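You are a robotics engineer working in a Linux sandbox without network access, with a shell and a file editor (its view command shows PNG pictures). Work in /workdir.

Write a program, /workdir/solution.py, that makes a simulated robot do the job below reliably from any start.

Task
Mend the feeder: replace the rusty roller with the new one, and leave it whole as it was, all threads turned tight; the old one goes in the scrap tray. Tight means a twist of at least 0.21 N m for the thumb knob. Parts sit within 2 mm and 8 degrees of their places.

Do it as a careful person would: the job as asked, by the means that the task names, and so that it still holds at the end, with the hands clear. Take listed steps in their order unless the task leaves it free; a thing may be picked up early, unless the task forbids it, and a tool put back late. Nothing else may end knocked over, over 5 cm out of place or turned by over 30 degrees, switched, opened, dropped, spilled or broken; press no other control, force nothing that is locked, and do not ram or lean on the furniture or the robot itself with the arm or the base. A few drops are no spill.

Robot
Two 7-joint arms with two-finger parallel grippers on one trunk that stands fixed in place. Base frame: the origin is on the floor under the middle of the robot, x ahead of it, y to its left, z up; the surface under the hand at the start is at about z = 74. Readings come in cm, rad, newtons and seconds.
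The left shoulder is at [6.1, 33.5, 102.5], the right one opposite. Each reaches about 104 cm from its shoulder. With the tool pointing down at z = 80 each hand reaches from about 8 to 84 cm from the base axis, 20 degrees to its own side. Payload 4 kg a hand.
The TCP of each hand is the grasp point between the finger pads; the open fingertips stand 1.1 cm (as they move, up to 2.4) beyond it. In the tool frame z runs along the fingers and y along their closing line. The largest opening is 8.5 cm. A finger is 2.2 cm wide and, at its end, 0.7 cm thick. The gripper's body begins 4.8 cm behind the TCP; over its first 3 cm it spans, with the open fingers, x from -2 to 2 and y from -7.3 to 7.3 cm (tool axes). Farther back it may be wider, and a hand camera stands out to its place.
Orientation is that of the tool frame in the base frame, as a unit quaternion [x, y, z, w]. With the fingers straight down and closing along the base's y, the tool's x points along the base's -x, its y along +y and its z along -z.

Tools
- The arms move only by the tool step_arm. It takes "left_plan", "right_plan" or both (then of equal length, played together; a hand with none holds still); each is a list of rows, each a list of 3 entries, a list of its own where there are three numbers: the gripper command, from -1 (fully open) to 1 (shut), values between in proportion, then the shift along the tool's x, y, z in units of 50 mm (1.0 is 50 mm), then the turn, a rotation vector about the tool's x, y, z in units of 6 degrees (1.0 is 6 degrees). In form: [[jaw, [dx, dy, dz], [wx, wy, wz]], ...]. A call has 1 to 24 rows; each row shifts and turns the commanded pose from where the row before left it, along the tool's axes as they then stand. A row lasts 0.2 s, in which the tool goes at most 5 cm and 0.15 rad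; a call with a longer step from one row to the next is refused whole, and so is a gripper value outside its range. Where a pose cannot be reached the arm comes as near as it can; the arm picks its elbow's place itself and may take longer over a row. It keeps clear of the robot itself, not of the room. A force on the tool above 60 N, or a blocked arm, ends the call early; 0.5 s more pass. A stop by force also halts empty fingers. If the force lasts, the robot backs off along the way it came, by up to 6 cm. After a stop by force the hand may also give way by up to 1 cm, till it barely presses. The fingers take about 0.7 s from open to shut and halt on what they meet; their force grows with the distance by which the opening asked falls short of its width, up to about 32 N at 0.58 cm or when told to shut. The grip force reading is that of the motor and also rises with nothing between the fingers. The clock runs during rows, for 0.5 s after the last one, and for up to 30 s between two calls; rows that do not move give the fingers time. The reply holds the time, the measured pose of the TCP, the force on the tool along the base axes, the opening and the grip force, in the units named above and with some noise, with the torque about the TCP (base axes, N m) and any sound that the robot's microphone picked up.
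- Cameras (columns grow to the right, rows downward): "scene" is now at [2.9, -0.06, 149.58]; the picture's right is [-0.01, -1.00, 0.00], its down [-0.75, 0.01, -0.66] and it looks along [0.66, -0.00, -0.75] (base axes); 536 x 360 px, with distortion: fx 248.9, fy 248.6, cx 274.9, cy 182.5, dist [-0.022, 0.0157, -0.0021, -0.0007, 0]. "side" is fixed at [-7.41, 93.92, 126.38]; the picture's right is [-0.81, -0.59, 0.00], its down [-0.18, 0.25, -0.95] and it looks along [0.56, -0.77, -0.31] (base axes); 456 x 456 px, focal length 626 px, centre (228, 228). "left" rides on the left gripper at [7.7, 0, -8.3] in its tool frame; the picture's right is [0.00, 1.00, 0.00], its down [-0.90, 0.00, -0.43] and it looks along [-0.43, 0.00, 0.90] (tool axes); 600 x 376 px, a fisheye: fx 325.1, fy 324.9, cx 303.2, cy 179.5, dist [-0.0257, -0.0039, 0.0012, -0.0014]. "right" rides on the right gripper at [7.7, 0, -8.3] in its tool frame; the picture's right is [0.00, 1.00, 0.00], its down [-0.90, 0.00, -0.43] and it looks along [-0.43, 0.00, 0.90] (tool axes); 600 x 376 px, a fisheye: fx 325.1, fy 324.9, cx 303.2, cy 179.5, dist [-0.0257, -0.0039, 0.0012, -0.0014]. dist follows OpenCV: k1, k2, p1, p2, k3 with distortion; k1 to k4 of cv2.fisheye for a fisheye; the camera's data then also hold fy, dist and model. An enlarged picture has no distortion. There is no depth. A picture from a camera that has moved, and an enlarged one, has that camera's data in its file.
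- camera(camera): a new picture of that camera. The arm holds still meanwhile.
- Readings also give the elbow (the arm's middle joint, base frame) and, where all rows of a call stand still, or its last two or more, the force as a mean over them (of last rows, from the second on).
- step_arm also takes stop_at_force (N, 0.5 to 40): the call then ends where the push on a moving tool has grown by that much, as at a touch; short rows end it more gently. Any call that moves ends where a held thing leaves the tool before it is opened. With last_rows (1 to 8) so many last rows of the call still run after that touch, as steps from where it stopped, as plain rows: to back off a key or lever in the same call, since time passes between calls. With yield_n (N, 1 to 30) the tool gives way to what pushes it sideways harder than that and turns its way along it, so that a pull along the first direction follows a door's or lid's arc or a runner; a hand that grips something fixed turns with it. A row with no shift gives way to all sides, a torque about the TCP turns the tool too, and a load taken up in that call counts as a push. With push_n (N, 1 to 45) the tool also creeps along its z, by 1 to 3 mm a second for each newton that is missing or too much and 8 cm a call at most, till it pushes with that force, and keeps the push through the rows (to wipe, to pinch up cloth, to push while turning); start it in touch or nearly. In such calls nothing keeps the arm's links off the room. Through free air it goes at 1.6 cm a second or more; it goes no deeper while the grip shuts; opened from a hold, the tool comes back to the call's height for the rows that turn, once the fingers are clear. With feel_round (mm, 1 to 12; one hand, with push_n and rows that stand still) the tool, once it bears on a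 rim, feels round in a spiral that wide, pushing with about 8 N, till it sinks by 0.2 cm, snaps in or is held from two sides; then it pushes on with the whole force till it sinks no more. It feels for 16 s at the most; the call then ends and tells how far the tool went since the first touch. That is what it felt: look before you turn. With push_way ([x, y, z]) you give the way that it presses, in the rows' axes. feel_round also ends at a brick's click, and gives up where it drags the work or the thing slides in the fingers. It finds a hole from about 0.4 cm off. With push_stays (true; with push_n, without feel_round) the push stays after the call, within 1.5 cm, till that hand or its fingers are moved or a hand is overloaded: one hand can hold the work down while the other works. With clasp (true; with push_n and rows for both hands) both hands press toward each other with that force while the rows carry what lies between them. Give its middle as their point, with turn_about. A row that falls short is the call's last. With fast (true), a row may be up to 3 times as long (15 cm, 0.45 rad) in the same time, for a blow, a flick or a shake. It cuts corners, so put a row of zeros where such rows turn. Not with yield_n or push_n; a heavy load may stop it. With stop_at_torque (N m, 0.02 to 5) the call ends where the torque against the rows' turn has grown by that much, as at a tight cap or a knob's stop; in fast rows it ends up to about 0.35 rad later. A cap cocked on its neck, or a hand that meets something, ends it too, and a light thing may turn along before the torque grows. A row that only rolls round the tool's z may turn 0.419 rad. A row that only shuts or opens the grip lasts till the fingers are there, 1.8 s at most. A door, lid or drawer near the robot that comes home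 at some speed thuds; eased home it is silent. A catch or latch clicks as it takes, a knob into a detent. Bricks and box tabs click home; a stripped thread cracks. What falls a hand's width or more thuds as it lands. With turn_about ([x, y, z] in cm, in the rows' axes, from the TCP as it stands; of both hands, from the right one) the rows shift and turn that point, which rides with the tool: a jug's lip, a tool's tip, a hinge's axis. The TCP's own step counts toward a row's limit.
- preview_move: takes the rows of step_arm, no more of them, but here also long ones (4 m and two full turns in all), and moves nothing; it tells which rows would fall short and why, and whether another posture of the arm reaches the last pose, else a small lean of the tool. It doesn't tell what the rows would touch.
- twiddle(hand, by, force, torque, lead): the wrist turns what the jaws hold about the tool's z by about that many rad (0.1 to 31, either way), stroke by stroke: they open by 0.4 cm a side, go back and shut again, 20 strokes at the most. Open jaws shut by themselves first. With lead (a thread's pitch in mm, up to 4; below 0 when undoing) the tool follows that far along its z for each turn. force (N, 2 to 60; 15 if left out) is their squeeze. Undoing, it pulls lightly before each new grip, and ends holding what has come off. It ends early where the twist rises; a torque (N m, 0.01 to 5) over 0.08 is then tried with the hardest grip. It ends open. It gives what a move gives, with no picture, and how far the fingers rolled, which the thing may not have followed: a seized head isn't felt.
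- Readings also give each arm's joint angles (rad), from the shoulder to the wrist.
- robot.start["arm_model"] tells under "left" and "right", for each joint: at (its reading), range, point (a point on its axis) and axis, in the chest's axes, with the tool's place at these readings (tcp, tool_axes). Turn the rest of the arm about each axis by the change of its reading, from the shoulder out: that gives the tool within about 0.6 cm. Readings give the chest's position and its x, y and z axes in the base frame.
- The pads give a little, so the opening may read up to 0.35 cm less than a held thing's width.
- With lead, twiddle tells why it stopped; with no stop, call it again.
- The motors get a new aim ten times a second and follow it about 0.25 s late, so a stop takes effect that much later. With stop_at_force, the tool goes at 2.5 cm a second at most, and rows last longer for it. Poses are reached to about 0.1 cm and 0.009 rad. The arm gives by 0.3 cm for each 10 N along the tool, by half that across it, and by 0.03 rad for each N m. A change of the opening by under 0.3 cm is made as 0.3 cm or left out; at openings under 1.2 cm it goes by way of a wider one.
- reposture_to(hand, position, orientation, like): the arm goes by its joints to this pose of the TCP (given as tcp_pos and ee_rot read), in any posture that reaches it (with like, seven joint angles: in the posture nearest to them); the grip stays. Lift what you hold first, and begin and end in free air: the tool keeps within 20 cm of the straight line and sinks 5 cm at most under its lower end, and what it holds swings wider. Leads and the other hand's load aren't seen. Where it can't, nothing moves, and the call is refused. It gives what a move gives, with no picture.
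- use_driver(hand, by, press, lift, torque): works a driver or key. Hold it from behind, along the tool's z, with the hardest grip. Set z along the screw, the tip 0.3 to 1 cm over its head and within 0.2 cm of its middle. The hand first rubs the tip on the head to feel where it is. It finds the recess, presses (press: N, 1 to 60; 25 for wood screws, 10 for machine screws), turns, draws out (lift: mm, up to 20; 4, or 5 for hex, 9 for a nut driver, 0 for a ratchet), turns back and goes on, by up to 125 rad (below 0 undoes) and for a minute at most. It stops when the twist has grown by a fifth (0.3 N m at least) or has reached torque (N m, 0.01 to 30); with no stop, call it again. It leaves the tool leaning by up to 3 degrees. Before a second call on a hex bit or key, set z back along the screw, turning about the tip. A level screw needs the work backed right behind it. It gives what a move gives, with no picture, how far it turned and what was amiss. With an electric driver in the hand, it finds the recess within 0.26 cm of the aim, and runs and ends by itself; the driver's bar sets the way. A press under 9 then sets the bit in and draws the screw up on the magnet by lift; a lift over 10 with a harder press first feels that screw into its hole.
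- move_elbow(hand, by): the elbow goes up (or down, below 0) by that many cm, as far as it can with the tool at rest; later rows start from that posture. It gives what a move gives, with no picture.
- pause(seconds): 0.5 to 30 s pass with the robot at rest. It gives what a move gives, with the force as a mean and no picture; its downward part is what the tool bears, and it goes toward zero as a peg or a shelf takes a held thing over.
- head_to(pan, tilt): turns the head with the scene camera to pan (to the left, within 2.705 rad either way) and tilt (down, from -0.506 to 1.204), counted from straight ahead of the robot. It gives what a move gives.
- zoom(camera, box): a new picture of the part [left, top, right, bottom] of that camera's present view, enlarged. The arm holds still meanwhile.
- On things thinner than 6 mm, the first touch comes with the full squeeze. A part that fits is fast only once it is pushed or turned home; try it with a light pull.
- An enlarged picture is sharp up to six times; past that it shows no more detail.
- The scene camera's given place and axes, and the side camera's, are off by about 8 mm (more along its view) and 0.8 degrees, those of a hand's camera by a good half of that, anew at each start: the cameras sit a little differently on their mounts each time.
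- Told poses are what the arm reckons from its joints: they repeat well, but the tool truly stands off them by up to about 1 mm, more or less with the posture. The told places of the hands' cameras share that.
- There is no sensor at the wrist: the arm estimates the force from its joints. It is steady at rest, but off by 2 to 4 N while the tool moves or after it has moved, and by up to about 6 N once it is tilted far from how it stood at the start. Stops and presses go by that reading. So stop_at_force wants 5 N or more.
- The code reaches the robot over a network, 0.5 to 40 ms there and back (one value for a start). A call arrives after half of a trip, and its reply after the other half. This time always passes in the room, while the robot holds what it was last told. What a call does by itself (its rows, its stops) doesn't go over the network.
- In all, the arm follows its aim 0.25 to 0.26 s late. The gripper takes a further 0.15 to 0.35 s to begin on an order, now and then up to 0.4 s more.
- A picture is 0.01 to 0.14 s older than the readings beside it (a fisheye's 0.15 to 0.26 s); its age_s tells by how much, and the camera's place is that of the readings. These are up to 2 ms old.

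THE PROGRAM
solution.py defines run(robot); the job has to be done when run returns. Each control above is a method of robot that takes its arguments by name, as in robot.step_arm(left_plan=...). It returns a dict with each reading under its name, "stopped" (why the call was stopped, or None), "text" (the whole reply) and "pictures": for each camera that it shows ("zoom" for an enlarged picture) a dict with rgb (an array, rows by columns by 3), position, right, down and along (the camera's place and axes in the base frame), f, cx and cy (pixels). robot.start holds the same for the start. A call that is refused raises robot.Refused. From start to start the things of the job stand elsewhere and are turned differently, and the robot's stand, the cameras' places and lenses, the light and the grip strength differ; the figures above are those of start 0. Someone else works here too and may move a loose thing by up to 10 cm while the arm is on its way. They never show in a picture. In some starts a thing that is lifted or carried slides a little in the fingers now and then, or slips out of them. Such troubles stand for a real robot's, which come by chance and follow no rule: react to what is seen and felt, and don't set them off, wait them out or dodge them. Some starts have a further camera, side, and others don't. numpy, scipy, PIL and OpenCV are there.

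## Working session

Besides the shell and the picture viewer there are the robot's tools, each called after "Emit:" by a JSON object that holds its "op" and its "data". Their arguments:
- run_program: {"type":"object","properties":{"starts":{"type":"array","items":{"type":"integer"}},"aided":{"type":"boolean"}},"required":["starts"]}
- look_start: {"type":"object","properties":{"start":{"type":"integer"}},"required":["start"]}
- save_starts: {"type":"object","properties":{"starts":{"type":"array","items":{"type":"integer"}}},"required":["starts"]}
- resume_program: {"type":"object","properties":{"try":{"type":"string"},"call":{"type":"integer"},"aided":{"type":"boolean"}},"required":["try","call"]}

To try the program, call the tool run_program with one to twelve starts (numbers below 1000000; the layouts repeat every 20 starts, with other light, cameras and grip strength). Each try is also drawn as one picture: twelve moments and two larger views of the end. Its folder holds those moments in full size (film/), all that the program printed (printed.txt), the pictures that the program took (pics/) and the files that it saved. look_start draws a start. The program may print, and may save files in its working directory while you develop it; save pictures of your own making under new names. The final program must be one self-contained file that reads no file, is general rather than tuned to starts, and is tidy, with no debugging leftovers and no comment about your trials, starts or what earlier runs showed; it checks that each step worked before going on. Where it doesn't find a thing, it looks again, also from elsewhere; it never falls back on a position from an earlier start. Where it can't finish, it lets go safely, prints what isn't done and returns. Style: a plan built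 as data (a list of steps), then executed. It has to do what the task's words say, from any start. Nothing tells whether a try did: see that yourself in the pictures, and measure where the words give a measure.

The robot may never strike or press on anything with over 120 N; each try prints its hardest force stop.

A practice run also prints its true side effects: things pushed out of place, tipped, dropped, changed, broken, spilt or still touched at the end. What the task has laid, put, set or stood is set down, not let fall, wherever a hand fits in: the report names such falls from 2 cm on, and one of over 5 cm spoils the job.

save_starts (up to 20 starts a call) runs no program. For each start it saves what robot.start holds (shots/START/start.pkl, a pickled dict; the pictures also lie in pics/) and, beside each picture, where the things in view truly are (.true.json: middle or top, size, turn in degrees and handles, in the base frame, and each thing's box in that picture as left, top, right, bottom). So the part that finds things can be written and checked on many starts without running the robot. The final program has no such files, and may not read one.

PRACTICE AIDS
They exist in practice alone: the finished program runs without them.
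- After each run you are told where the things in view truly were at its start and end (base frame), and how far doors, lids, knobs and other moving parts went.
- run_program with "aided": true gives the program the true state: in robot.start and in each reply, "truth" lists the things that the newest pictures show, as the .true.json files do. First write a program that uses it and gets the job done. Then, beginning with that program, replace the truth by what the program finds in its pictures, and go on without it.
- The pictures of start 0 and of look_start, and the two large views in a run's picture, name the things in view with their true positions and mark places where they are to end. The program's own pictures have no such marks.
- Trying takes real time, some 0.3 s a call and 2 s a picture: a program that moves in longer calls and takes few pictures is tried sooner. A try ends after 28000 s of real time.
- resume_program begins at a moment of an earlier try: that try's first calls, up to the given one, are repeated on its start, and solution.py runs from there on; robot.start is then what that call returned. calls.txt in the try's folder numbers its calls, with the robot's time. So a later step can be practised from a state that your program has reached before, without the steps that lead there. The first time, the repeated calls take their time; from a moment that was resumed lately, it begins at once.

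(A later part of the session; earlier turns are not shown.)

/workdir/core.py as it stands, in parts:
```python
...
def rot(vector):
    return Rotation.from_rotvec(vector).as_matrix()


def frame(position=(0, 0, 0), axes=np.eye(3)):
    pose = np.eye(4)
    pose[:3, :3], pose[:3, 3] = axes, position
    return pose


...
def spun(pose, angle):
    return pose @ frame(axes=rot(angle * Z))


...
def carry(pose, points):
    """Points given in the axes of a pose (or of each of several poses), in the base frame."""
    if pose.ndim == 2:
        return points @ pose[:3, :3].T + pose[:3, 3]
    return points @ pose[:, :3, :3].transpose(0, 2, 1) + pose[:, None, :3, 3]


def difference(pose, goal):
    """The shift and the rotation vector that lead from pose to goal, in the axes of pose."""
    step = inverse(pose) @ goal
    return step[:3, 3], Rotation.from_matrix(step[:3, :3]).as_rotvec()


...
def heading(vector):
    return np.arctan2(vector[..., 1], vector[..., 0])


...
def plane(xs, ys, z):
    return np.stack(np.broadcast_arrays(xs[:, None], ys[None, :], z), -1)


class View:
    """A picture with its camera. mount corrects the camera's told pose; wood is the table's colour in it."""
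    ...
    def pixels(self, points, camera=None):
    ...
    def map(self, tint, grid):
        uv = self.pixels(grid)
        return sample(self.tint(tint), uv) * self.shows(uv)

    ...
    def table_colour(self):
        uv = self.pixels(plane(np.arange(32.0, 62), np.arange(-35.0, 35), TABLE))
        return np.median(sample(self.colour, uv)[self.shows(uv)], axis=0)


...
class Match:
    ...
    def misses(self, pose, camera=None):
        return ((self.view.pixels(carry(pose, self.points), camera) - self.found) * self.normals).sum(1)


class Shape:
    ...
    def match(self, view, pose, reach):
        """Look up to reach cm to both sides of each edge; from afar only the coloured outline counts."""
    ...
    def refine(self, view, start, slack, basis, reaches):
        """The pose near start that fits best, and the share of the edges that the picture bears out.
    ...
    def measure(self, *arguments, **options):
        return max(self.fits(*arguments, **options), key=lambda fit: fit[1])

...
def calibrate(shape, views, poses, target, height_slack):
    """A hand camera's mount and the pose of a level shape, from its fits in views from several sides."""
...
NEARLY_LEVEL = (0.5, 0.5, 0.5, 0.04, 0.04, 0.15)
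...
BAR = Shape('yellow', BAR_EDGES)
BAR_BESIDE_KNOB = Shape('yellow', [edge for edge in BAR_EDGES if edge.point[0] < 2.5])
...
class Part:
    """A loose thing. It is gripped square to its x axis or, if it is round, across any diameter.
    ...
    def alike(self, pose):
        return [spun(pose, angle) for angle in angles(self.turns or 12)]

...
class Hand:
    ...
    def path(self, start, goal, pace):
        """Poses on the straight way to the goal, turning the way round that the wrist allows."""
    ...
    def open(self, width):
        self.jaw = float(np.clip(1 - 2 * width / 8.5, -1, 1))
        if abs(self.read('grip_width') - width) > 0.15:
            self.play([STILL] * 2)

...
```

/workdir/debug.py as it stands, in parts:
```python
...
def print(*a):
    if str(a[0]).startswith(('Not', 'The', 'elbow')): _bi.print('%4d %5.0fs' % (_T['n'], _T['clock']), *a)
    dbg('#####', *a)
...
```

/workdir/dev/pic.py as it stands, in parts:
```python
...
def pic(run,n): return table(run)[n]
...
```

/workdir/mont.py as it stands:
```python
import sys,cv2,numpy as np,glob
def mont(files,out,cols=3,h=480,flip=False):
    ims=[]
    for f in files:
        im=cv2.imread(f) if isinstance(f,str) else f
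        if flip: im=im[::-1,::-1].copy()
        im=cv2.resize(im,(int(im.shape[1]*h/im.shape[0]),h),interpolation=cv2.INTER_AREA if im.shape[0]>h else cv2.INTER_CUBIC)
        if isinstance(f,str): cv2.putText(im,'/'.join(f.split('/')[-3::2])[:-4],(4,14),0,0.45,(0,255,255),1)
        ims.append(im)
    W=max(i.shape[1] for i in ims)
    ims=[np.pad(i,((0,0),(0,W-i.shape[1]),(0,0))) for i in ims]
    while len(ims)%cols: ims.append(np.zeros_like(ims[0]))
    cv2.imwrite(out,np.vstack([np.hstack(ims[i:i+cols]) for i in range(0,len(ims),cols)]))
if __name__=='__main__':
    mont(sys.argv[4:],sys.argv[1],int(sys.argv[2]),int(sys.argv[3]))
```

Emit:
{"op": "run_program", "data": {"starts": [100,101,102,103,104,105,106,107,108,109,110,111]}}

```text
start 100: the program ran to its end; ended at 801 s after 223 calls; force stops 0; side effects: none; picture: runs/027_start100/film.png
truly, at the start (base frame, cm): new roller middle [77.4, -18.7, 74.7], turned 84.0 degrees; keeper bar middle [61.3, -1.0, 81.3], turned -90.0 degrees; thumb knob middle [61.3, -5.8, 82.5], turned -90.0 degrees; rusty roller middle [61.3, -1.0, 80.1], turned -90.0 degrees; scrap tray top [63.1, 25.0, 74.4], turned -90.0 degrees; scrap tray middle [63.1, 25.0, 75.4], turned -90.0 degrees
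truly, at the end (base frame, cm): new roller middle [61.3, -1.0, 80.1], turned -179.0 degrees; keeper bar middle [61.3, -0.9, 81.3], turned -90.0 degrees; thumb knob middle [61.3, -5.8, 82.5], turned -52.0 degrees; rusty roller middle [63.1, 24.9, 75.1], turned -119.0 degrees; scrap tray top [63.1, 25.0, 74.4], turned -90.0 degrees; drilled pipe middle [58.6, 47.5, 77.4], turned -90.0 degrees; scrap tray middle [63.1, 25.0, 75.4], turned -90.0 degrees; clamp strap middle [69.0, 40.0, 74.5], turned -90.0 degrees; clamp strap middle [69.0, 45.5, 74.5], turned -90.0 degrees; vee block middle [69.1, 51.5, 75.7], turned -90.0 degrees; vee block middle [69.1, 57.5, 75.7], turned -90.0 degrees
find the feeder
find the scrap tray
unscrew the knob
put the knob aside
put the bar aside
see how the shaft is turned
put the rusty roller in the scrap tray
  the rusty roller has slipped out of the fingers
  the rusty roller has slipped out of the fingers
put the new roller on the shaft
put the bar back
put the knob back and turn it tight
  the knob took a twist of about 0.40 N m
take the hands away
The feeder is mended.

start 101: the program ran to its end; ended at 693 s after 174 calls; force stops 0; side effects: none; picture: runs/027_start101/film.png
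truly, at the start (base frame, cm): new roller middle [66.5, -28.0, 74.7], turned -153.0 degrees; keeper bar middle [56.3, -11.0, 81.3], turned -90.0 degrees; thumb knob middle [56.3, -15.8, 82.5], turned -90.0 degrees; rusty roller middle [56.3, -11.0, 80.1], turned -90.0 degrees; scrap tray top [58.1, 15.0, 74.4], turned -90.0 degrees; scrap tray middle [58.1, 15.0, 75.4], turned -90.0 degrees; drilled pipe middle [53.6, 37.5, 77.4], turned -90.0 degrees; leaflet middle [79.8, -0.4, 87.3], turned -85.0 degrees; clamp strap middle [64.0, 30.0, 74.5], turned -90.0 degrees; clamp strap middle [64.0, 35.5, 74.5], turned -90.0 degrees
truly, at the end (base frame, cm): new roller middle [56.3, -11.0, 80.1], turned -180.0 degrees; keeper bar middle [56.3, -11.0, 81.3], turned -90.0 degrees; thumb knob middle [56.3, -15.8, 82.5], turned -101.0 degrees; rusty roller middle [58.1, 15.1, 75.1], turned -15.0 degrees; scrap tray top [58.1, 15.0, 74.4], turned -90.0 degrees; drilled pipe middle [53.6, 37.5, 77.4], turned -90.0 degrees; clamp strap middle [64.0, 35.5, 74.5], turned -90.0 degrees; vee block middle [64.1, 41.5, 75.7], turned -90.0 degrees; clamp strap middle [64.0, 30.0, 74.5], turned -90.0 degrees; vee block middle [64.1, 47.5, 75.7], turned -90.0 degrees; scrap tray middle [58.1, 15.0, 75.4], turned -90.0 degrees
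find the feeder
find the scrap tray
unscrew the knob
put the knob aside
put the bar aside
see how the shaft is turned
put the rusty roller in the scrap tray
put the new roller on the shaft
put the bar back
put the knob back and turn it tight
  the knob took a twist of about 0.42 N m
take the hands away
The feeder is mended.

start 102: the program ran to its end; ended at 692 s after 172 calls; force stops 0; side effects: none; picture: runs/027_start102/film.png
truly, at the start (base frame, cm): new roller middle [37.8, -29.2, 74.7], turned 97.0 degrees; keeper bar middle [56.3, -11.0, 81.3], turned -90.0 degrees; thumb knob middle [56.3, -15.8, 82.5], turned -90.0 degrees; rusty roller middle [56.3, -11.0, 80.1], turned -90.0 degrees; scrap tray top [58.1, 15.0, 74.4], turned -90.0 degrees; scrap tray middle [58.1, 15.0, 75.4], turned -90.0 degrees; drilled pipe middle [53.6, 37.5, 77.4], turned -90.0 degrees; clamp strap middle [64.0, 30.0, 74.5], turned -90.0 degrees
truly, at the end (base frame, cm): new roller middle [56.3, -11.0, 80.1], turned 180.0 degrees; keeper bar middle [56.3, -11.0, 81.3], turned -90.0 degrees; thumb knob middle [56.3, -15.8, 82.5], turned -74.0 degrees; rusty roller middle [58.0, 15.1, 75.1], turned -30.0 degrees; scrap tray top [58.1, 15.0, 74.4], turned -90.0 degrees; drilled pipe middle [53.6, 37.5, 77.4], turned -90.0 degrees; clamp strap middle [64.0, 35.5, 74.5], turned -90.0 degrees; vee block middle [64.1, 41.5, 75.7], turned -90.0 degrees; clamp strap middle [64.0, 30.0, 74.5], turned -90.0 degrees; vee block middle [64.1, 47.5, 75.7], turned -90.0 degrees; scrap tray middle [58.1, 15.0, 75.4], turned -90.0 degrees
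find the feeder
find the scrap tray
unscrew the knob
put the knob aside
put the bar aside
see how the shaft is turned
put the rusty roller in the scrap tray
put the new roller on the shaft
put the bar back
put the knob back and turn it tight
  the knob took a twist of about 0.46 N m
take the hands away
The feeder is mended.

start 103: the program ran to its end; ended at 711 s after 176 calls; force stops 0; side effects: none; picture: runs/027_start103/film.png
truly, at the start (base frame, cm): new roller middle [46.7, -29.8, 74.7], turned -7.0 degrees; keeper bar middle [56.3, -16.0, 81.3], turned -90.0 degrees; thumb knob middle [56.3, -20.8, 82.5], turned -90.0 degrees; rusty roller middle [56.3, -16.0, 80.1], turned -90.0 degrees; scrap tray top [58.1, 10.0, 74.4], turned -90.0 degrees; scrap tray middle [58.1, 10.0, 75.4], turned -90.0 degrees; drilled pipe middle [53.6, 32.5, 77.4], turned -90.0 degrees; clamp strap middle [64.0, 25.0, 74.5], turned -90.0 degrees; clamp strap middle [64.0, 30.5, 74.5], turned -90.0 degrees
truly, at the end (base frame, cm): new roller middle [56.3, -16.0, 80.1], turned 1.0 degrees; keeper bar middle [56.3, -15.9, 81.3], turned -90.0 degrees; thumb knob middle [56.3, -20.8, 82.5], turned -84.0 degrees; rusty roller middle [58.0, 10.0, 75.1], turned -30.0 degrees; scrap tray top [58.1, 10.0, 74.4], turned -90.0 degrees; drilled pipe middle [53.6, 32.5, 77.4], turned -90.0 degrees; vee block middle [64.1, 36.5, 75.7], turned -90.0 degrees; clamp strap middle [64.0, 30.5, 74.5], turned -90.0 degrees; vee block middle [64.1, 42.5, 75.7], turned -90.0 degrees; clamp strap middle [64.0, 25.0, 74.5], turned -90.0 degrees; scrap tray middle [58.1, 10.0, 75.4], turned -90.0 degrees
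find the feeder
find the scrap tray
unscrew the knob
put the knob aside
put the bar aside
see how the shaft is turned
put the rusty roller in the scrap tray
put the new roller on the shaft
put the bar back
put the knob back and turn it tight
  the knob took a twist of about 0.45 N m
take the hands away
The feeder is mended.

start 104: the program ran to its end; ended at 768 s after 201 calls; force stops 0; side effects: none; picture: runs/027_start104/film.png
truly, at the start (base frame, cm): new roller middle [58.6, -20.7, 74.7], turned 150.0 degrees; keeper bar middle [51.3, -6.0, 81.3], turned -90.0 degrees; thumb knob middle [51.3, -10.8, 82.5], turned -90.0 degrees; rusty roller middle [51.3, -6.0, 80.1], turned -90.0 degrees; scrap tray top [53.1, 20.0, 74.4], turned -90.0 degrees; scrap tray middle [53.1, 20.0, 75.4], turned -90.0 degrees; clamp strap middle [59.0, 35.0, 74.5], turned -90.0 degrees; drilled pipe middle [48.6, 42.5, 77.4], turned -90.0 degrees; clamp strap middle [59.0, 40.5, 74.5], turned -90.0 degrees; vee block middle [59.1, 46.5, 75.7], turned -90.0 degrees; vee block middle [59.1, 52.5, 75.7], turned -90.0 degrees
truly, at the end (base frame, cm): new roller middle [51.3, -6.0, 80.1], turned 180.0 degrees; keeper bar middle [51.3, -6.0, 81.3], turned -90.0 degrees; thumb knob middle [51.3, -10.8, 82.5], turned -62.0 degrees; rusty roller middle [53.2, 20.1, 75.1], turned -180.0 degrees; scrap tray top [53.1, 20.0, 74.4], turned -90.0 degrees; drilled pipe middle [48.6, 42.5, 77.4], turned -90.0 degrees; clamp strap middle [59.0, 35.0, 74.5], turned -90.0 degrees; clamp strap middle [59.0, 40.5, 74.5], turned -90.0 degrees; scrap tray middle [53.1, 20.0, 75.4], turned -90.0 degrees; vee block middle [59.1, 46.5, 75.7], turned -90.0 degrees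; vee block middle [59.1, 52.5, 75.7], turned -90.0 degrees
find the feeder
find the scrap tray
unscrew the knob
put the knob aside
put the bar aside
  the bar has slipped out of the fingers
see how the shaft is turned
put the rusty roller in the scrap tray
put the new roller on the shaft
  the new roller is not where it was
put the bar back
put the knob back and turn it tight
  the knob took a twist of about 0.48 N m
take the hands away
The feeder is mended.

start 105: the program ran to its end; ended at 775 s after 232 calls; force stops 0; side effects: none; picture: runs/027_start105/film.png
truly, at the start (base frame, cm): new roller middle [57.9, -26.5, 74.7], turned 154.0 degrees; keeper bar middle [61.3, -16.0, 81.3], turned -90.0 degrees; thumb knob middle [61.3, -20.8, 82.5], turned -90.0 degrees; rusty roller middle [61.3, -16.0, 80.1], turned -90.0 degrees; scrap tray top [63.1, 10.0, 74.4], turned -90.0 degrees; scrap tray middle [63.1, 10.0, 75.4], turned -90.0 degrees; drilled pipe middle [58.6, 32.5, 77.4], turned -90.0 degrees; clamp strap middle [69.0, 25.0, 74.5], turned -90.0 degrees; clamp strap middle [69.0, 30.5, 74.5], turned -90.0 degrees
truly, at the end (base frame, cm): new roller middle [61.3, -15.9, 80.1], turned -180.0 degrees; keeper bar middle [61.3, -15.9, 81.3], turned -90.0 degrees; thumb knob middle [61.3, -20.8, 82.5], turned -94.0 degrees; rusty roller middle [63.1, 10.1, 75.1], turned -15.0 degrees; scrap tray top [63.1, 10.0, 74.4], turned -90.0 degrees; drilled pipe middle [58.6, 32.5, 77.4], turned -90.0 degrees; vee block middle [69.1, 36.5, 75.7], turned -90.0 degrees; clamp strap middle [69.0, 30.5, 74.5], turned -90.0 degrees; vee block middle [69.1, 42.5, 75.7], turned -90.0 degrees; clamp strap middle [69.0, 25.0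, 74.5], turned -90.0 degrees; scrap tray middle [63.1, 10.0, 75.4], turned -90.0 degrees
find the feeder
  the views of the bar disagree
  the views of the bar disagree
  the views of the bar disagree
  the views of the bar disagree
  the views of the bar disagree
find the scrap tray
unscrew the knob
put the knob aside
put the bar aside
see how the shaft is turned
put the rusty roller in the scrap tray
put the new roller on the shaft
put the bar back
put the knob back and turn it tight
  the knob took a twist of about 0.42 N m
take the hands away
The feeder is mended.

start 106: the program ran to its end; ended at 721 s after 189 calls; force stops 0; side effects: none; picture: runs/027_start106/film.png
truly, at the start (base frame, cm): new roller middle [73.6, -14.6, 74.7], turned -88.0 degrees; keeper bar middle [66.3, -1.0, 81.3], turned -90.0 degrees; thumb knob middle [66.3, -5.8, 82.5], turned -90.0 degrees; rusty roller middle [66.3, -1.0, 80.1], turned -90.0 degrees; scrap tray top [68.1, 25.0, 74.4], turned -90.0 degrees
truly, at the end (base frame, cm): new roller middle [66.3, -1.0, 80.1], turned -90.0 degrees; keeper bar middle [66.3, -0.9, 81.3], turned -90.0 degrees; thumb knob middle [66.3, -5.8, 82.5], turned -33.0 degrees; rusty roller middle [68.1, 24.9, 75.1], turned 165.0 degrees; scrap tray top [68.1, 25.0, 74.4], turned -90.0 degrees; drilled pipe middle [63.6, 47.5, 77.4], turned -90.0 degrees; scrap tray middle [68.1, 25.0, 75.4], turned -90.0 degrees; clamp strap middle [74.0, 40.0, 74.5], turned -90.0 degrees; clamp strap middle [74.0, 45.5, 74.5], turned -90.0 degrees; vee block middle [74.1, 51.5, 75.7], turned -90.0 degrees; vee block middle [74.1, 57.5, 75.7], turned -90.0 degrees
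find the feeder
find the scrap tray
unscrew the knob
put the knob aside
put the bar aside
see how the shaft is turned
put the rusty roller in the scrap tray
put the new roller on the shaft
put the bar back
put the knob back and turn it tight
  the knob took a twist of about 0.45 N m
take the hands away
The feeder is mended.

start 107: the program ran to its end; ended at 837 s after 215 calls; force stops 0; side effects: none; picture: runs/027_start107/film.png
truly, at the start (base frame, cm): new roller middle [56.4, -27.4, 74.7], turned -23.0 degrees; keeper bar middle [61.3, -11.0, 81.3], turned -90.0 degrees; thumb knob middle [61.3, -15.8, 82.5], turned -90.0 degrees; rusty roller middle [61.3, -11.0, 80.1], turned -90.0 degrees; scrap tray top [63.1, 15.0, 74.4], turned -90.0 degrees; scrap tray middle [63.1, 15.0, 75.4], turned -90.0 degrees; drilled pipe middle [58.6, 37.5, 77.4], turned -90.0 degrees; clamp strap middle [69.0, 30.0, 74.5], turned -90.0 degrees
truly, at the end (base frame, cm): new roller middle [61.3, -11.0, 80.1], turned 1.0 degrees; keeper bar middle [61.3, -10.9, 81.3], turned -90.0 degrees; thumb knob middle [61.3, -15.8, 82.5], turned -64.0 degrees; rusty roller middle [63.2, 15.1, 75.1], turned -165.0 degrees; scrap tray top [63.1, 15.0, 74.4], turned -90.0 degrees; drilled pipe middle [58.6, 37.5, 77.4], turned -90.0 degrees; clamp strap middle [69.0, 35.5, 74.5], turned -90.0 degrees; vee block middle [69.1, 41.5, 75.7], turned -90.0 degrees; clamp strap middle [69.0, 30.0, 74.5], turned -90.0 degrees; vee block middle [69.1, 47.5, 75.7], turned -90.0 degrees; scrap tray middle [63.1, 15.0, 75.4], turned -90.0 degrees
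find the feeder
find the scrap tray
unscrew the knob
put the knob aside
put the bar aside
see how the shaft is turned
put the rusty roller in the scrap tray
put the new roller on the shaft
put the bar back
  the bar has slipped out of the fingers
  the bar has slipped out of the fingers
  the bar is not where it was
put the knob back and turn it tight
  the knob took a twist of about 0.35 N m
take the hands away
The feeder is mended.

start 108: the program ran to its end; ended at 696 s after 182 calls; force stops 0; side effects: none; picture: runs/027_start108/film.png
truly, at the start (base frame, cm): new roller middle [74.3, -32.6, 74.7], turned -162.0 degrees; keeper bar middle [66.3, -11.0, 81.3], turned -90.0 degrees; thumb knob middle [66.3, -15.8, 82.5], turned -90.0 degrees; rusty roller middle [66.3, -11.0, 80.1], turned -90.0 degrees; scrap tray top [68.1, 15.0, 74.4], turned -90.0 degrees; scrap tray middle [68.1, 15.0, 75.4], turned -90.0 degrees
truly, at the end (base frame, cm): new roller middle [66.3, -10.9, 80.1], turned -180.0 degrees; keeper bar middle [66.3, -11.0, 81.3], turned -90.0 degrees; thumb knob middle [66.3, -15.8, 82.5], turned -73.0 degrees; rusty roller middle [68.2, 15.1, 75.1], turned -165.0 degrees; scrap tray top [68.1, 15.0, 74.4], turned -90.0 degrees; drilled pipe middle [63.6, 37.5, 77.4], turned -90.0 degrees; clamp strap middle [74.0, 35.5, 74.5], turned -90.0 degrees; vee block middle [74.1, 41.5, 75.7], turned -90.0 degrees; clamp strap middle [74.0, 30.0, 74.5], turned -90.0 degrees; scrap tray middle [68.1, 15.0, 75.4], turned -90.0 degrees; vee block middle [74.1, 47.5, 75.7], turned -90.0 degrees
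find the feeder
find the scrap tray
unscrew the knob
put the knob aside
put the bar aside
see how the shaft is turned
put the rusty roller in the scrap tray
put the new roller on the shaft
put the bar back
put the knob back and turn it tight
  the knob took a twist of about 0.47 N m
take the hands away
The feeder is mended.

start 109: the program ran to its end; ended at 714 s after 192 calls; force stops 0; side effects: none; picture: runs/027_start109/film.png
truly, at the start (base frame, cm): new roller middle [34.2, -17.9, 74.7], turned -55.0 degrees; keeper bar middle [51.3, -11.0, 81.3], turned -90.0 degrees; thumb knob middle [51.3, -15.8, 82.5], turned -90.0 degrees; rusty roller middle [51.3, -11.0, 80.1], turned -90.0 degrees; scrap tray top [53.1, 15.0, 74.4], turned -90.0 degrees; scrap tray middle [53.1, 15.0, 75.4], turned -90.0 degrees; drilled pipe middle [48.6, 37.5, 77.4], turned -90.0 degrees; clamp strap middle [59.0, 30.0, 74.5], turned -90.0 degrees; clamp strap middle [59.0, 35.5, 74.5], turned -90.0 degrees
truly, at the end (base frame, cm): new roller middle [51.3, -11.0, 80.1], turned 0.0 degrees; keeper bar middle [51.3, -10.9, 81.3], turned -90.0 degrees; thumb knob middle [51.3, -15.8, 82.5], turned -93.0 degrees; rusty roller middle [53.0, 15.0, 75.1], turned -30.0 degrees; scrap tray top [53.1, 15.0, 74.4], turned -90.0 degrees; drilled pipe middle [48.6, 37.5, 77.4], turned -90.0 degrees; clamp strap middle [59.0, 35.5, 74.5], turned -90.0 degrees; vee block middle [59.1, 41.5, 75.7], turned -90.0 degrees; clamp strap middle [59.0, 30.0, 74.5], turned -90.0 degrees; vee block middle [59.1, 47.5, 75.7], turned -90.0 degrees; scrap tray middle [53.1, 15.0, 75.4], turned -90.0 degrees
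find the feeder
find the scrap tray
unscrew the knob
put the knob aside
put the bar aside
see how the shaft is turned
put the rusty roller in the scrap tray
put the new roller on the shaft
put the bar back
put the knob back and turn it tight
  the knob took a twist of about 0.48 N m
take the hands away
The feeder is mended.

start 110: the program ran to its end; ended at 738 s after 194 calls; force stops 0; side effects: none; picture: runs/027_start110/film.png
truly, at the start (base frame, cm): new roller middle [66.9, -14.8, 74.7], turned -165.0 degrees; keeper bar middle [56.3, -1.0, 81.3], turned -90.0 degrees; thumb knob middle [56.3, -5.8, 82.5], turned -90.0 degrees; rusty roller middle [56.3, -1.0, 80.1], turned -90.0 degrees; scrap tray top [46.5, 0.5, 74.4], turned -109.0 degrees; scrap tray middle [46.5, 0.5, 75.4], turned -109.0 degrees
truly, at the end (base frame, cm): new roller middle [56.3, -1.0, 80.1], turned 180.0 degrees; keeper bar middle [56.3, -1.0, 81.3], turned -90.0 degrees; thumb knob middle [56.3, -5.8, 82.5], turned -108.0 degrees; rusty roller middle [46.5, 0.5, 75.1], turned -60.0 degrees; scrap tray top [46.5, 0.5, 74.4], turned -109.0 degrees; drilled pipe middle [53.6, 47.5, 77.4], turned -90.0 degrees; clamp strap middle [64.0, 40.0, 74.5], turned -90.0 degrees; clamp strap middle [64.0, 45.5, 74.5], turned -90.0 degrees; vee block middle [64.1, 51.5, 75.7], turned -90.0 degrees; vee block middle [64.1, 57.5, 75.7], turned -90.0 degrees; scrap tray middle [46.5, 0.5, 75.4], turned -109.0 degrees
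find the feeder
find the scrap tray
unscrew the knob
put the knob aside
put the bar aside
see how the shaft is turned
put the rusty roller in the scrap tray
  the rusty roller has slipped out of the fingers
put the new roller on the shaft
put the bar back
put the knob back and turn it tight
  the knob took a twist of about 0.30 N m
take the hands away
The feeder is mended.

start 111: the program ran to its end; ended at 699 s after 177 calls; force stops 0; side effects: none; picture: runs/027_start111/film.png
truly, at the start (base frame, cm): new roller middle [56.0, -27.0, 74.7], turned 155.0 degrees; keeper bar middle [51.3, -1.0, 81.3], turned -90.0 degrees; thumb knob middle [51.3, -5.8, 82.5], turned -90.0 degrees; rusty roller middle [51.3, -1.0, 80.1], turned -90.0 degrees; scrap tray top [53.1, 25.0, 74.4], turned -90.0 degrees; scrap tray middle [53.1, 25.0, 75.4], turned -90.0 degrees; clamp strap middle [59.0, 40.0, 74.5], turned -90.0 degrees; leaflet middle [75.0, -2.5, 87.3], turned -89.0 degrees; drilled pipe middle [48.6, 47.5, 77.4], turned -90.0 degrees; clamp strap middle [59.0, 45.5, 74.5], turned -90.0 degrees; vee block middle [59.1, 51.5, 75.7], turned -90.0 degrees
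truly, at the end (base frame, cm): new roller middle [51.3, -1.0, 80.1], turned 179.0 degrees; keeper bar middle [51.3, -1.0, 81.3], turned -90.0 degrees; thumb knob middle [51.3, -5.8, 82.5], turned -60.0 degrees; rusty roller middle [53.2, 25.0, 75.1], turned -121.0 degrees; scrap tray top [53.1, 25.0, 74.4], turned -90.0 degrees; drilled pipe middle [48.6, 47.5, 77.4], turned -90.0 degrees; scrap tray middle [53.1, 25.0, 75.4], turned -90.0 degrees; clamp strap middle [59.0, 40.0, 74.5], turned -90.0 degrees; clamp strap middle [59.0, 45.5, 74.5], turned -90.0 degrees; vee block middle [59.1, 51.5, 75.7], turned -90.0 degrees; vee block middle [59.1, 57.5, 75.7], turned -90.0 degrees
find the feeder
find the scrap tray
unscrew the knob
put the knob aside
put the bar aside
see how the shaft is turned
put the rusty roller in the scrap tray
put the new roller on the shaft
put the bar back
put the knob back and turn it tight
  the knob took a twist of about 0.39 N m
take the hands away
The feeder is mended.
```

View /workdir/runs/027_start105/film.png

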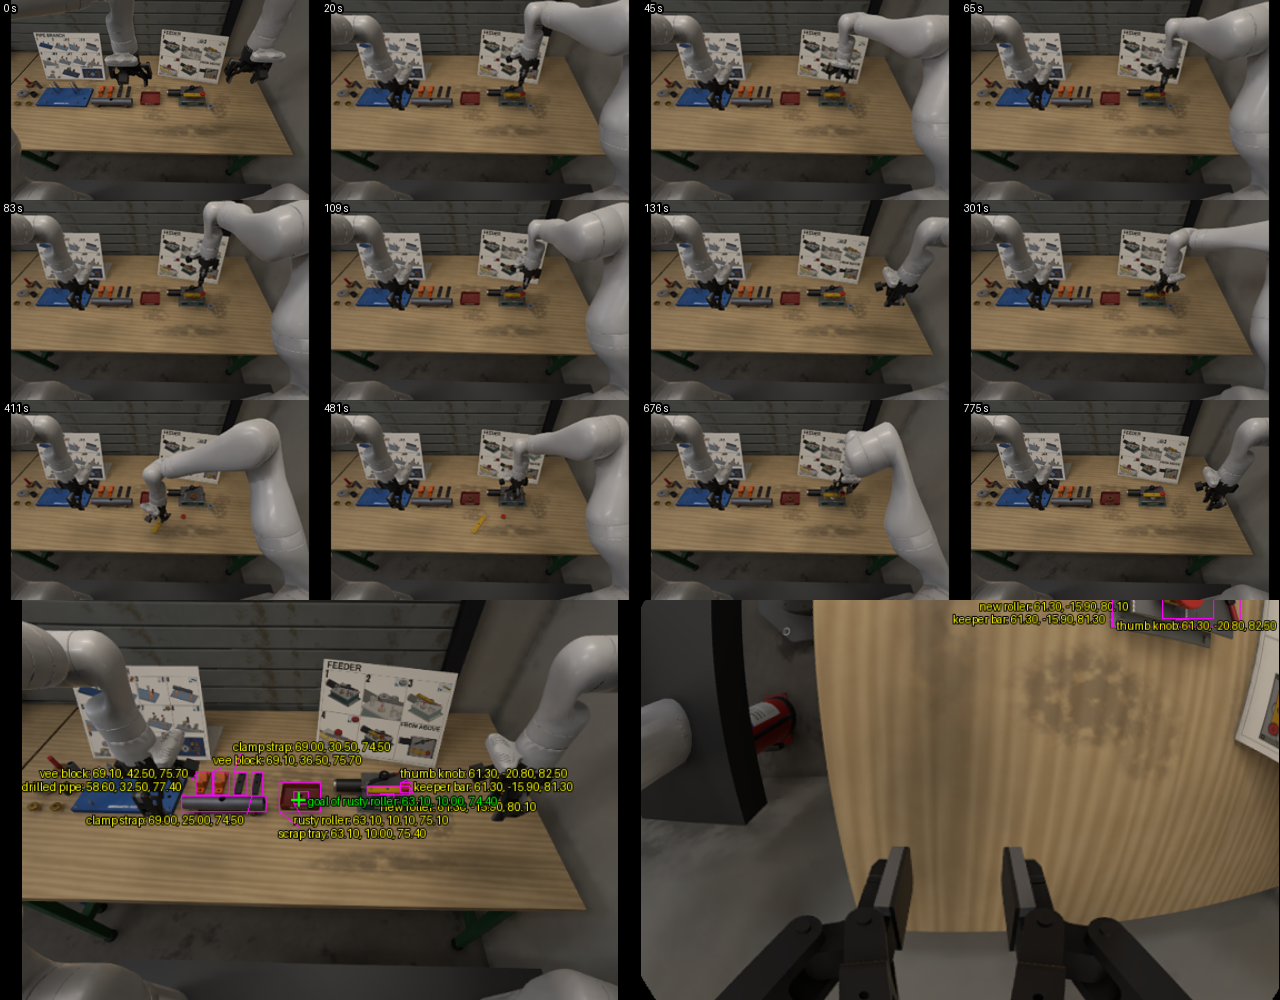

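```bash
cd /workdir && ls runs/027_start105 && ls runs/027_start105/pics | grep png | head -70 | tr '\n' ' '; head -30 runs/027_start105/calls.txt | cut -c1-160; cat runs/027_start105/pics/$(ls runs/027_start105/pics | grep zoom.json | sed -n 2p); cat dev/pic.py
```

```text
calls.txt
film
film.png
pics
printed.txt
solution.py
000_left.png 000_right.png 000_scene.png 000_side.png 004_zoom.png 005_zoom.png 007_zoom.png 010_zoom.png 012_zoom.png 015_zoom.png 017_zoom.png 018_zoom.png 021_zoom.png 023_zoom.png 026_zoom.png 028_zoom.png 031_zoom.png 032_zoom.png 034_zoom.png 037_zoom.png 039_zoom.png 042_zoom.png 044_zoom.png 045_zoom.png 048_zoom.png 050_zoom.png 053_zoom.png 055_zoom.png 058_zoom.png 059_zoom.png 061_zoom.png 064_zoom.png 066_zoom.png 069_zoom.png 071_zoom.png 072_zoom.png 075_zoom.png 077_zoom.png 080_zoom.png 082_zoom.png 093_zoom.png 095_zoom.png 098_zoom.png 100_zoom.png 103_zoom.png 104_zoom.png 106_zoom.png 109_zoom.png 114_zoom.png 125_zoom.png 128_zoom.png 134_zoom.png 138_zoom.png 143_zoom.png 145_zoom.png 152_zoom.png 154_zoom.png 157_zoom.png 162_zoom.png 164_zoom.png 165_zoom.png 172_zoom.png 174_zoom.png 176_zoom.png 179_zoom.png 181_zoom.png 186_zoom.png 188_zoom.png 195_zoom.png 198_zoom.png 1 4.4 s reposture_to
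2 7.4 s reposture_to
3 7.5 s zoom
4 7.5 s zoom
5 11.1 s step_arm
6 11.2 s zoom
7 13.4 s step_arm
8 13.4 s zoom
9 17.4 s step_arm
10 17.4 s zoom
11 19.7 s step_arm
12 19.7 s zoom
13 23.0 s step_arm
14 23.0 s zoom
15 23.1 s zoom
16 26.9 s step_arm
17 26.9 s zoom
18 29.1 s step_arm
19 29.1 s zoom
20 33.1 s step_arm
21 33.1 s zoom
22 35.4 s step_arm
23 35.4 s zoom
24 38.9 s step_arm
25 38.9 s zoom
26 38.9 s zoom
27 42.7 s step_arm
28 42.7 s zoom
29 45.0 s step_arm
30 45.0 s zoom
{"position": [2.61, 0.08, 149.17], "right": [0.0098, -1.0, 0.0], "down": [-0.7832, -0.0077, -0.6217], "along": [0.6217, 0.0061, -0.7833], "f": 374.6, "cx": 265.3, "cy": 177.8, "age_s": 0.038}import glob, os, sys, functools
@functools.lru_cache(None)
def table(run):
    d='/workdir/runs/'+run
    files=sorted((f for f in glob.glob(d+'/pics/*.png') if not os.path.basename(f).startswith('000')), key=lambda f:int(os.path.basename(f).split('_')[0]))
    calls=[int(l.split()[0]) for l in open(d+'/calls.txt') if l.split()[-1] in('zoom','camera')]
    return dict(zip(calls,files))
def pic(run,n): return table(run)[n]
if __name__=='__main__':
    print(' '.join(pic(sys.argv[1],int(n)) for n in sys.argv[2:]))
```

```bash
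cd /workdir && cat > dev/t10.py <<'E'
import sys, json, cv2, numpy as np
sys.path[:0]=['/workdir','/workdir/dev']
from core import *
import core
from pic import pic, table
np.set_printoptions(suppress=True, precision=3)
def load(f):
    d=json.load(open(f[:-4]+'.json')); d['rgb']=cv2.imread(f)[...,::-1]; return d
run=sys.argv[1]; true=frame([float(x) for x in sys.argv[2].split(',')], rot(-np.pi/2*Z))
wood=View(load(f'/workdir/runs/{run}/pics/000_right.png')).table_colour()
bar=Part('bar', BAR, (6, 1.2, 0.4), 2, (0, 0, 0), 2.2)
for group in sys.argv[3:]:
    views=[];poses=[];guess=true
    for n in map(int,group.split(',')):
        view=View(load(pic(run,n)),wood=wood)
        turns = np.arange(-0.15, 0.16, 0.05)
        pose, q0 = BAR.measure(view, [spun(guess, turn) for turn in turns], 4, (1, 1, 1, 0.03, 0.03, 0.1))
        ends = [view.map('red', carry(end, plane(np.arange(4, 5.7, 0.2), np.arange(-1, 1.1, 0.2), 1.8))).mean() for end in bar.alike(pose)]
        pose, q = BAR_BESIDE_KNOB.refine(view, bar.alike(pose)[np.argmax(ends)], NEARLY_LEVEL, np.eye(3), (0.15, 0.08, 0.05, 0.05))
        print(n,'q %.2f %.2f'%(q0,q),pose[:3,3]-true[:3,3],np.degrees(difference(true,pose)[1]),np.round(ends,2))
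        views.append(view);poses.append(pose); guess = frame((*pose[:2, 3], guess[2, 3]), rot(heading(pose[:3, 0]) * Z))
        im=np.clip(view.rgb[...,::-1]*(130/wood[2]),0,255).astype(np.uint8).copy()
        m=BAR_BESIDE_KNOB.match(view,pose,0.04)
        for u,w,d in zip(view.pixels(carry(pose,m.points)),m.weights,m.misses(pose)):
            cv2.circle(im,tuple(int(c) for c in np.round(u*16)),14,(0,255,0) if w>0.5 and abs(d)<0.03 else (255,0,255),-1,cv2.LINE_AA,4)
        cv2.imwrite(f'/workdir/v/cal_{n:03d}.png',im)
    ls=core.least_squares
    def spy(*a,**k):
        r=ls(*a,**k); print('mount',r.x[:6],'\nplay\n',r.x[10:].reshape(-1,6)); return r
    core.least_squares=spy
    try: print('->',calibrate(BAR_BESIDE_KNOB,views,poses,guess,1.0)[1][:3,3]-true[:3,3])
    except Trouble as t: print(t)
    core.least_squares=ls
E
grep zoom runs/027_start105/calls.txt | head -42 | awk '{printf $1" "}'; echo; python3 dev/t10.py 027_start105 61.3,-16,81.3 6,8,10,12 61,63,65,67 && python3 mont.py v/a.png 2 560 v/cal_006.png v/cal_008.png v/cal_010.png v/cal_012.png
```

```text
3 4 6 8 10 12 14 15 17 19 21 23 25 26 28 30 32 34 36 37 39 41 43 45 47 48 50 52 54 56 58 59 61 63 65 67 75 77 79 81 83 84 
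6 q 0.78 0.95 [ 1.047 -0.642 -0.815] [ 0.806 -0.38   0.147] [0.97 0.  ]
8 q 0.73 0.94 [ 1.02  -0.654 -0.855] [ 1.065 -0.197  0.202] [0.97 0.  ]
10 q 0.45 0.63 [-0.842 -0.371 -1.521] [-0.959  0.362 -0.014] [0.91 0.  ]
12 q 0.73 0.95 [-0.667 -1.165 -0.891] [-0.765 -0.111  0.151] [0.97 0.  ]
mount [ 0.761 -0.433 -0.417  0.029 -0.009 -0.034] 
play
 [[ 0.003 -0.091  0.    -0.001  0.     0.   ]
 [-0.002  0.092  0.059 -0.001  0.    -0.   ]
 [-0.254 -0.038 -0.094 -0.001 -0.     0.001]
 [ 0.254  0.037  0.034 -0.     0.001 -0.001]]
the views of the bar disagree
61 q 0.78 0.95 [ 1.066 -0.656 -0.795] [ 0.853 -0.411  0.115] [0.97 0.  ]
63 q 0.74 0.95 [ 1.014 -0.661 -0.853] [ 1.109 -0.139  0.188] [0.96 0.  ]
65 q 0.45 0.50 [-0.787 -0.422 -1.187] [-0.908  1.53  -0.549] [0.95 0.  ]
67 q 0.56 0.71 [-0.672 -1.143 -0.882] [-0.638  0.231  0.033] [0.96 0.  ]
mount [ 0.665 -0.217 -0.79   0.028 -0.011  0.001] 
play
 [[ 0.005 -0.07  -0.021 -0.001 -0.    -0.   ]
 [-0.005  0.072  0.013 -0.     0.    -0.   ]
 [-0.248 -0.025 -0.004 -0.     0.001 -0.001]
 [ 0.247  0.023  0.011 -0.     0.001  0.002]]
the views of the bar disagree
```

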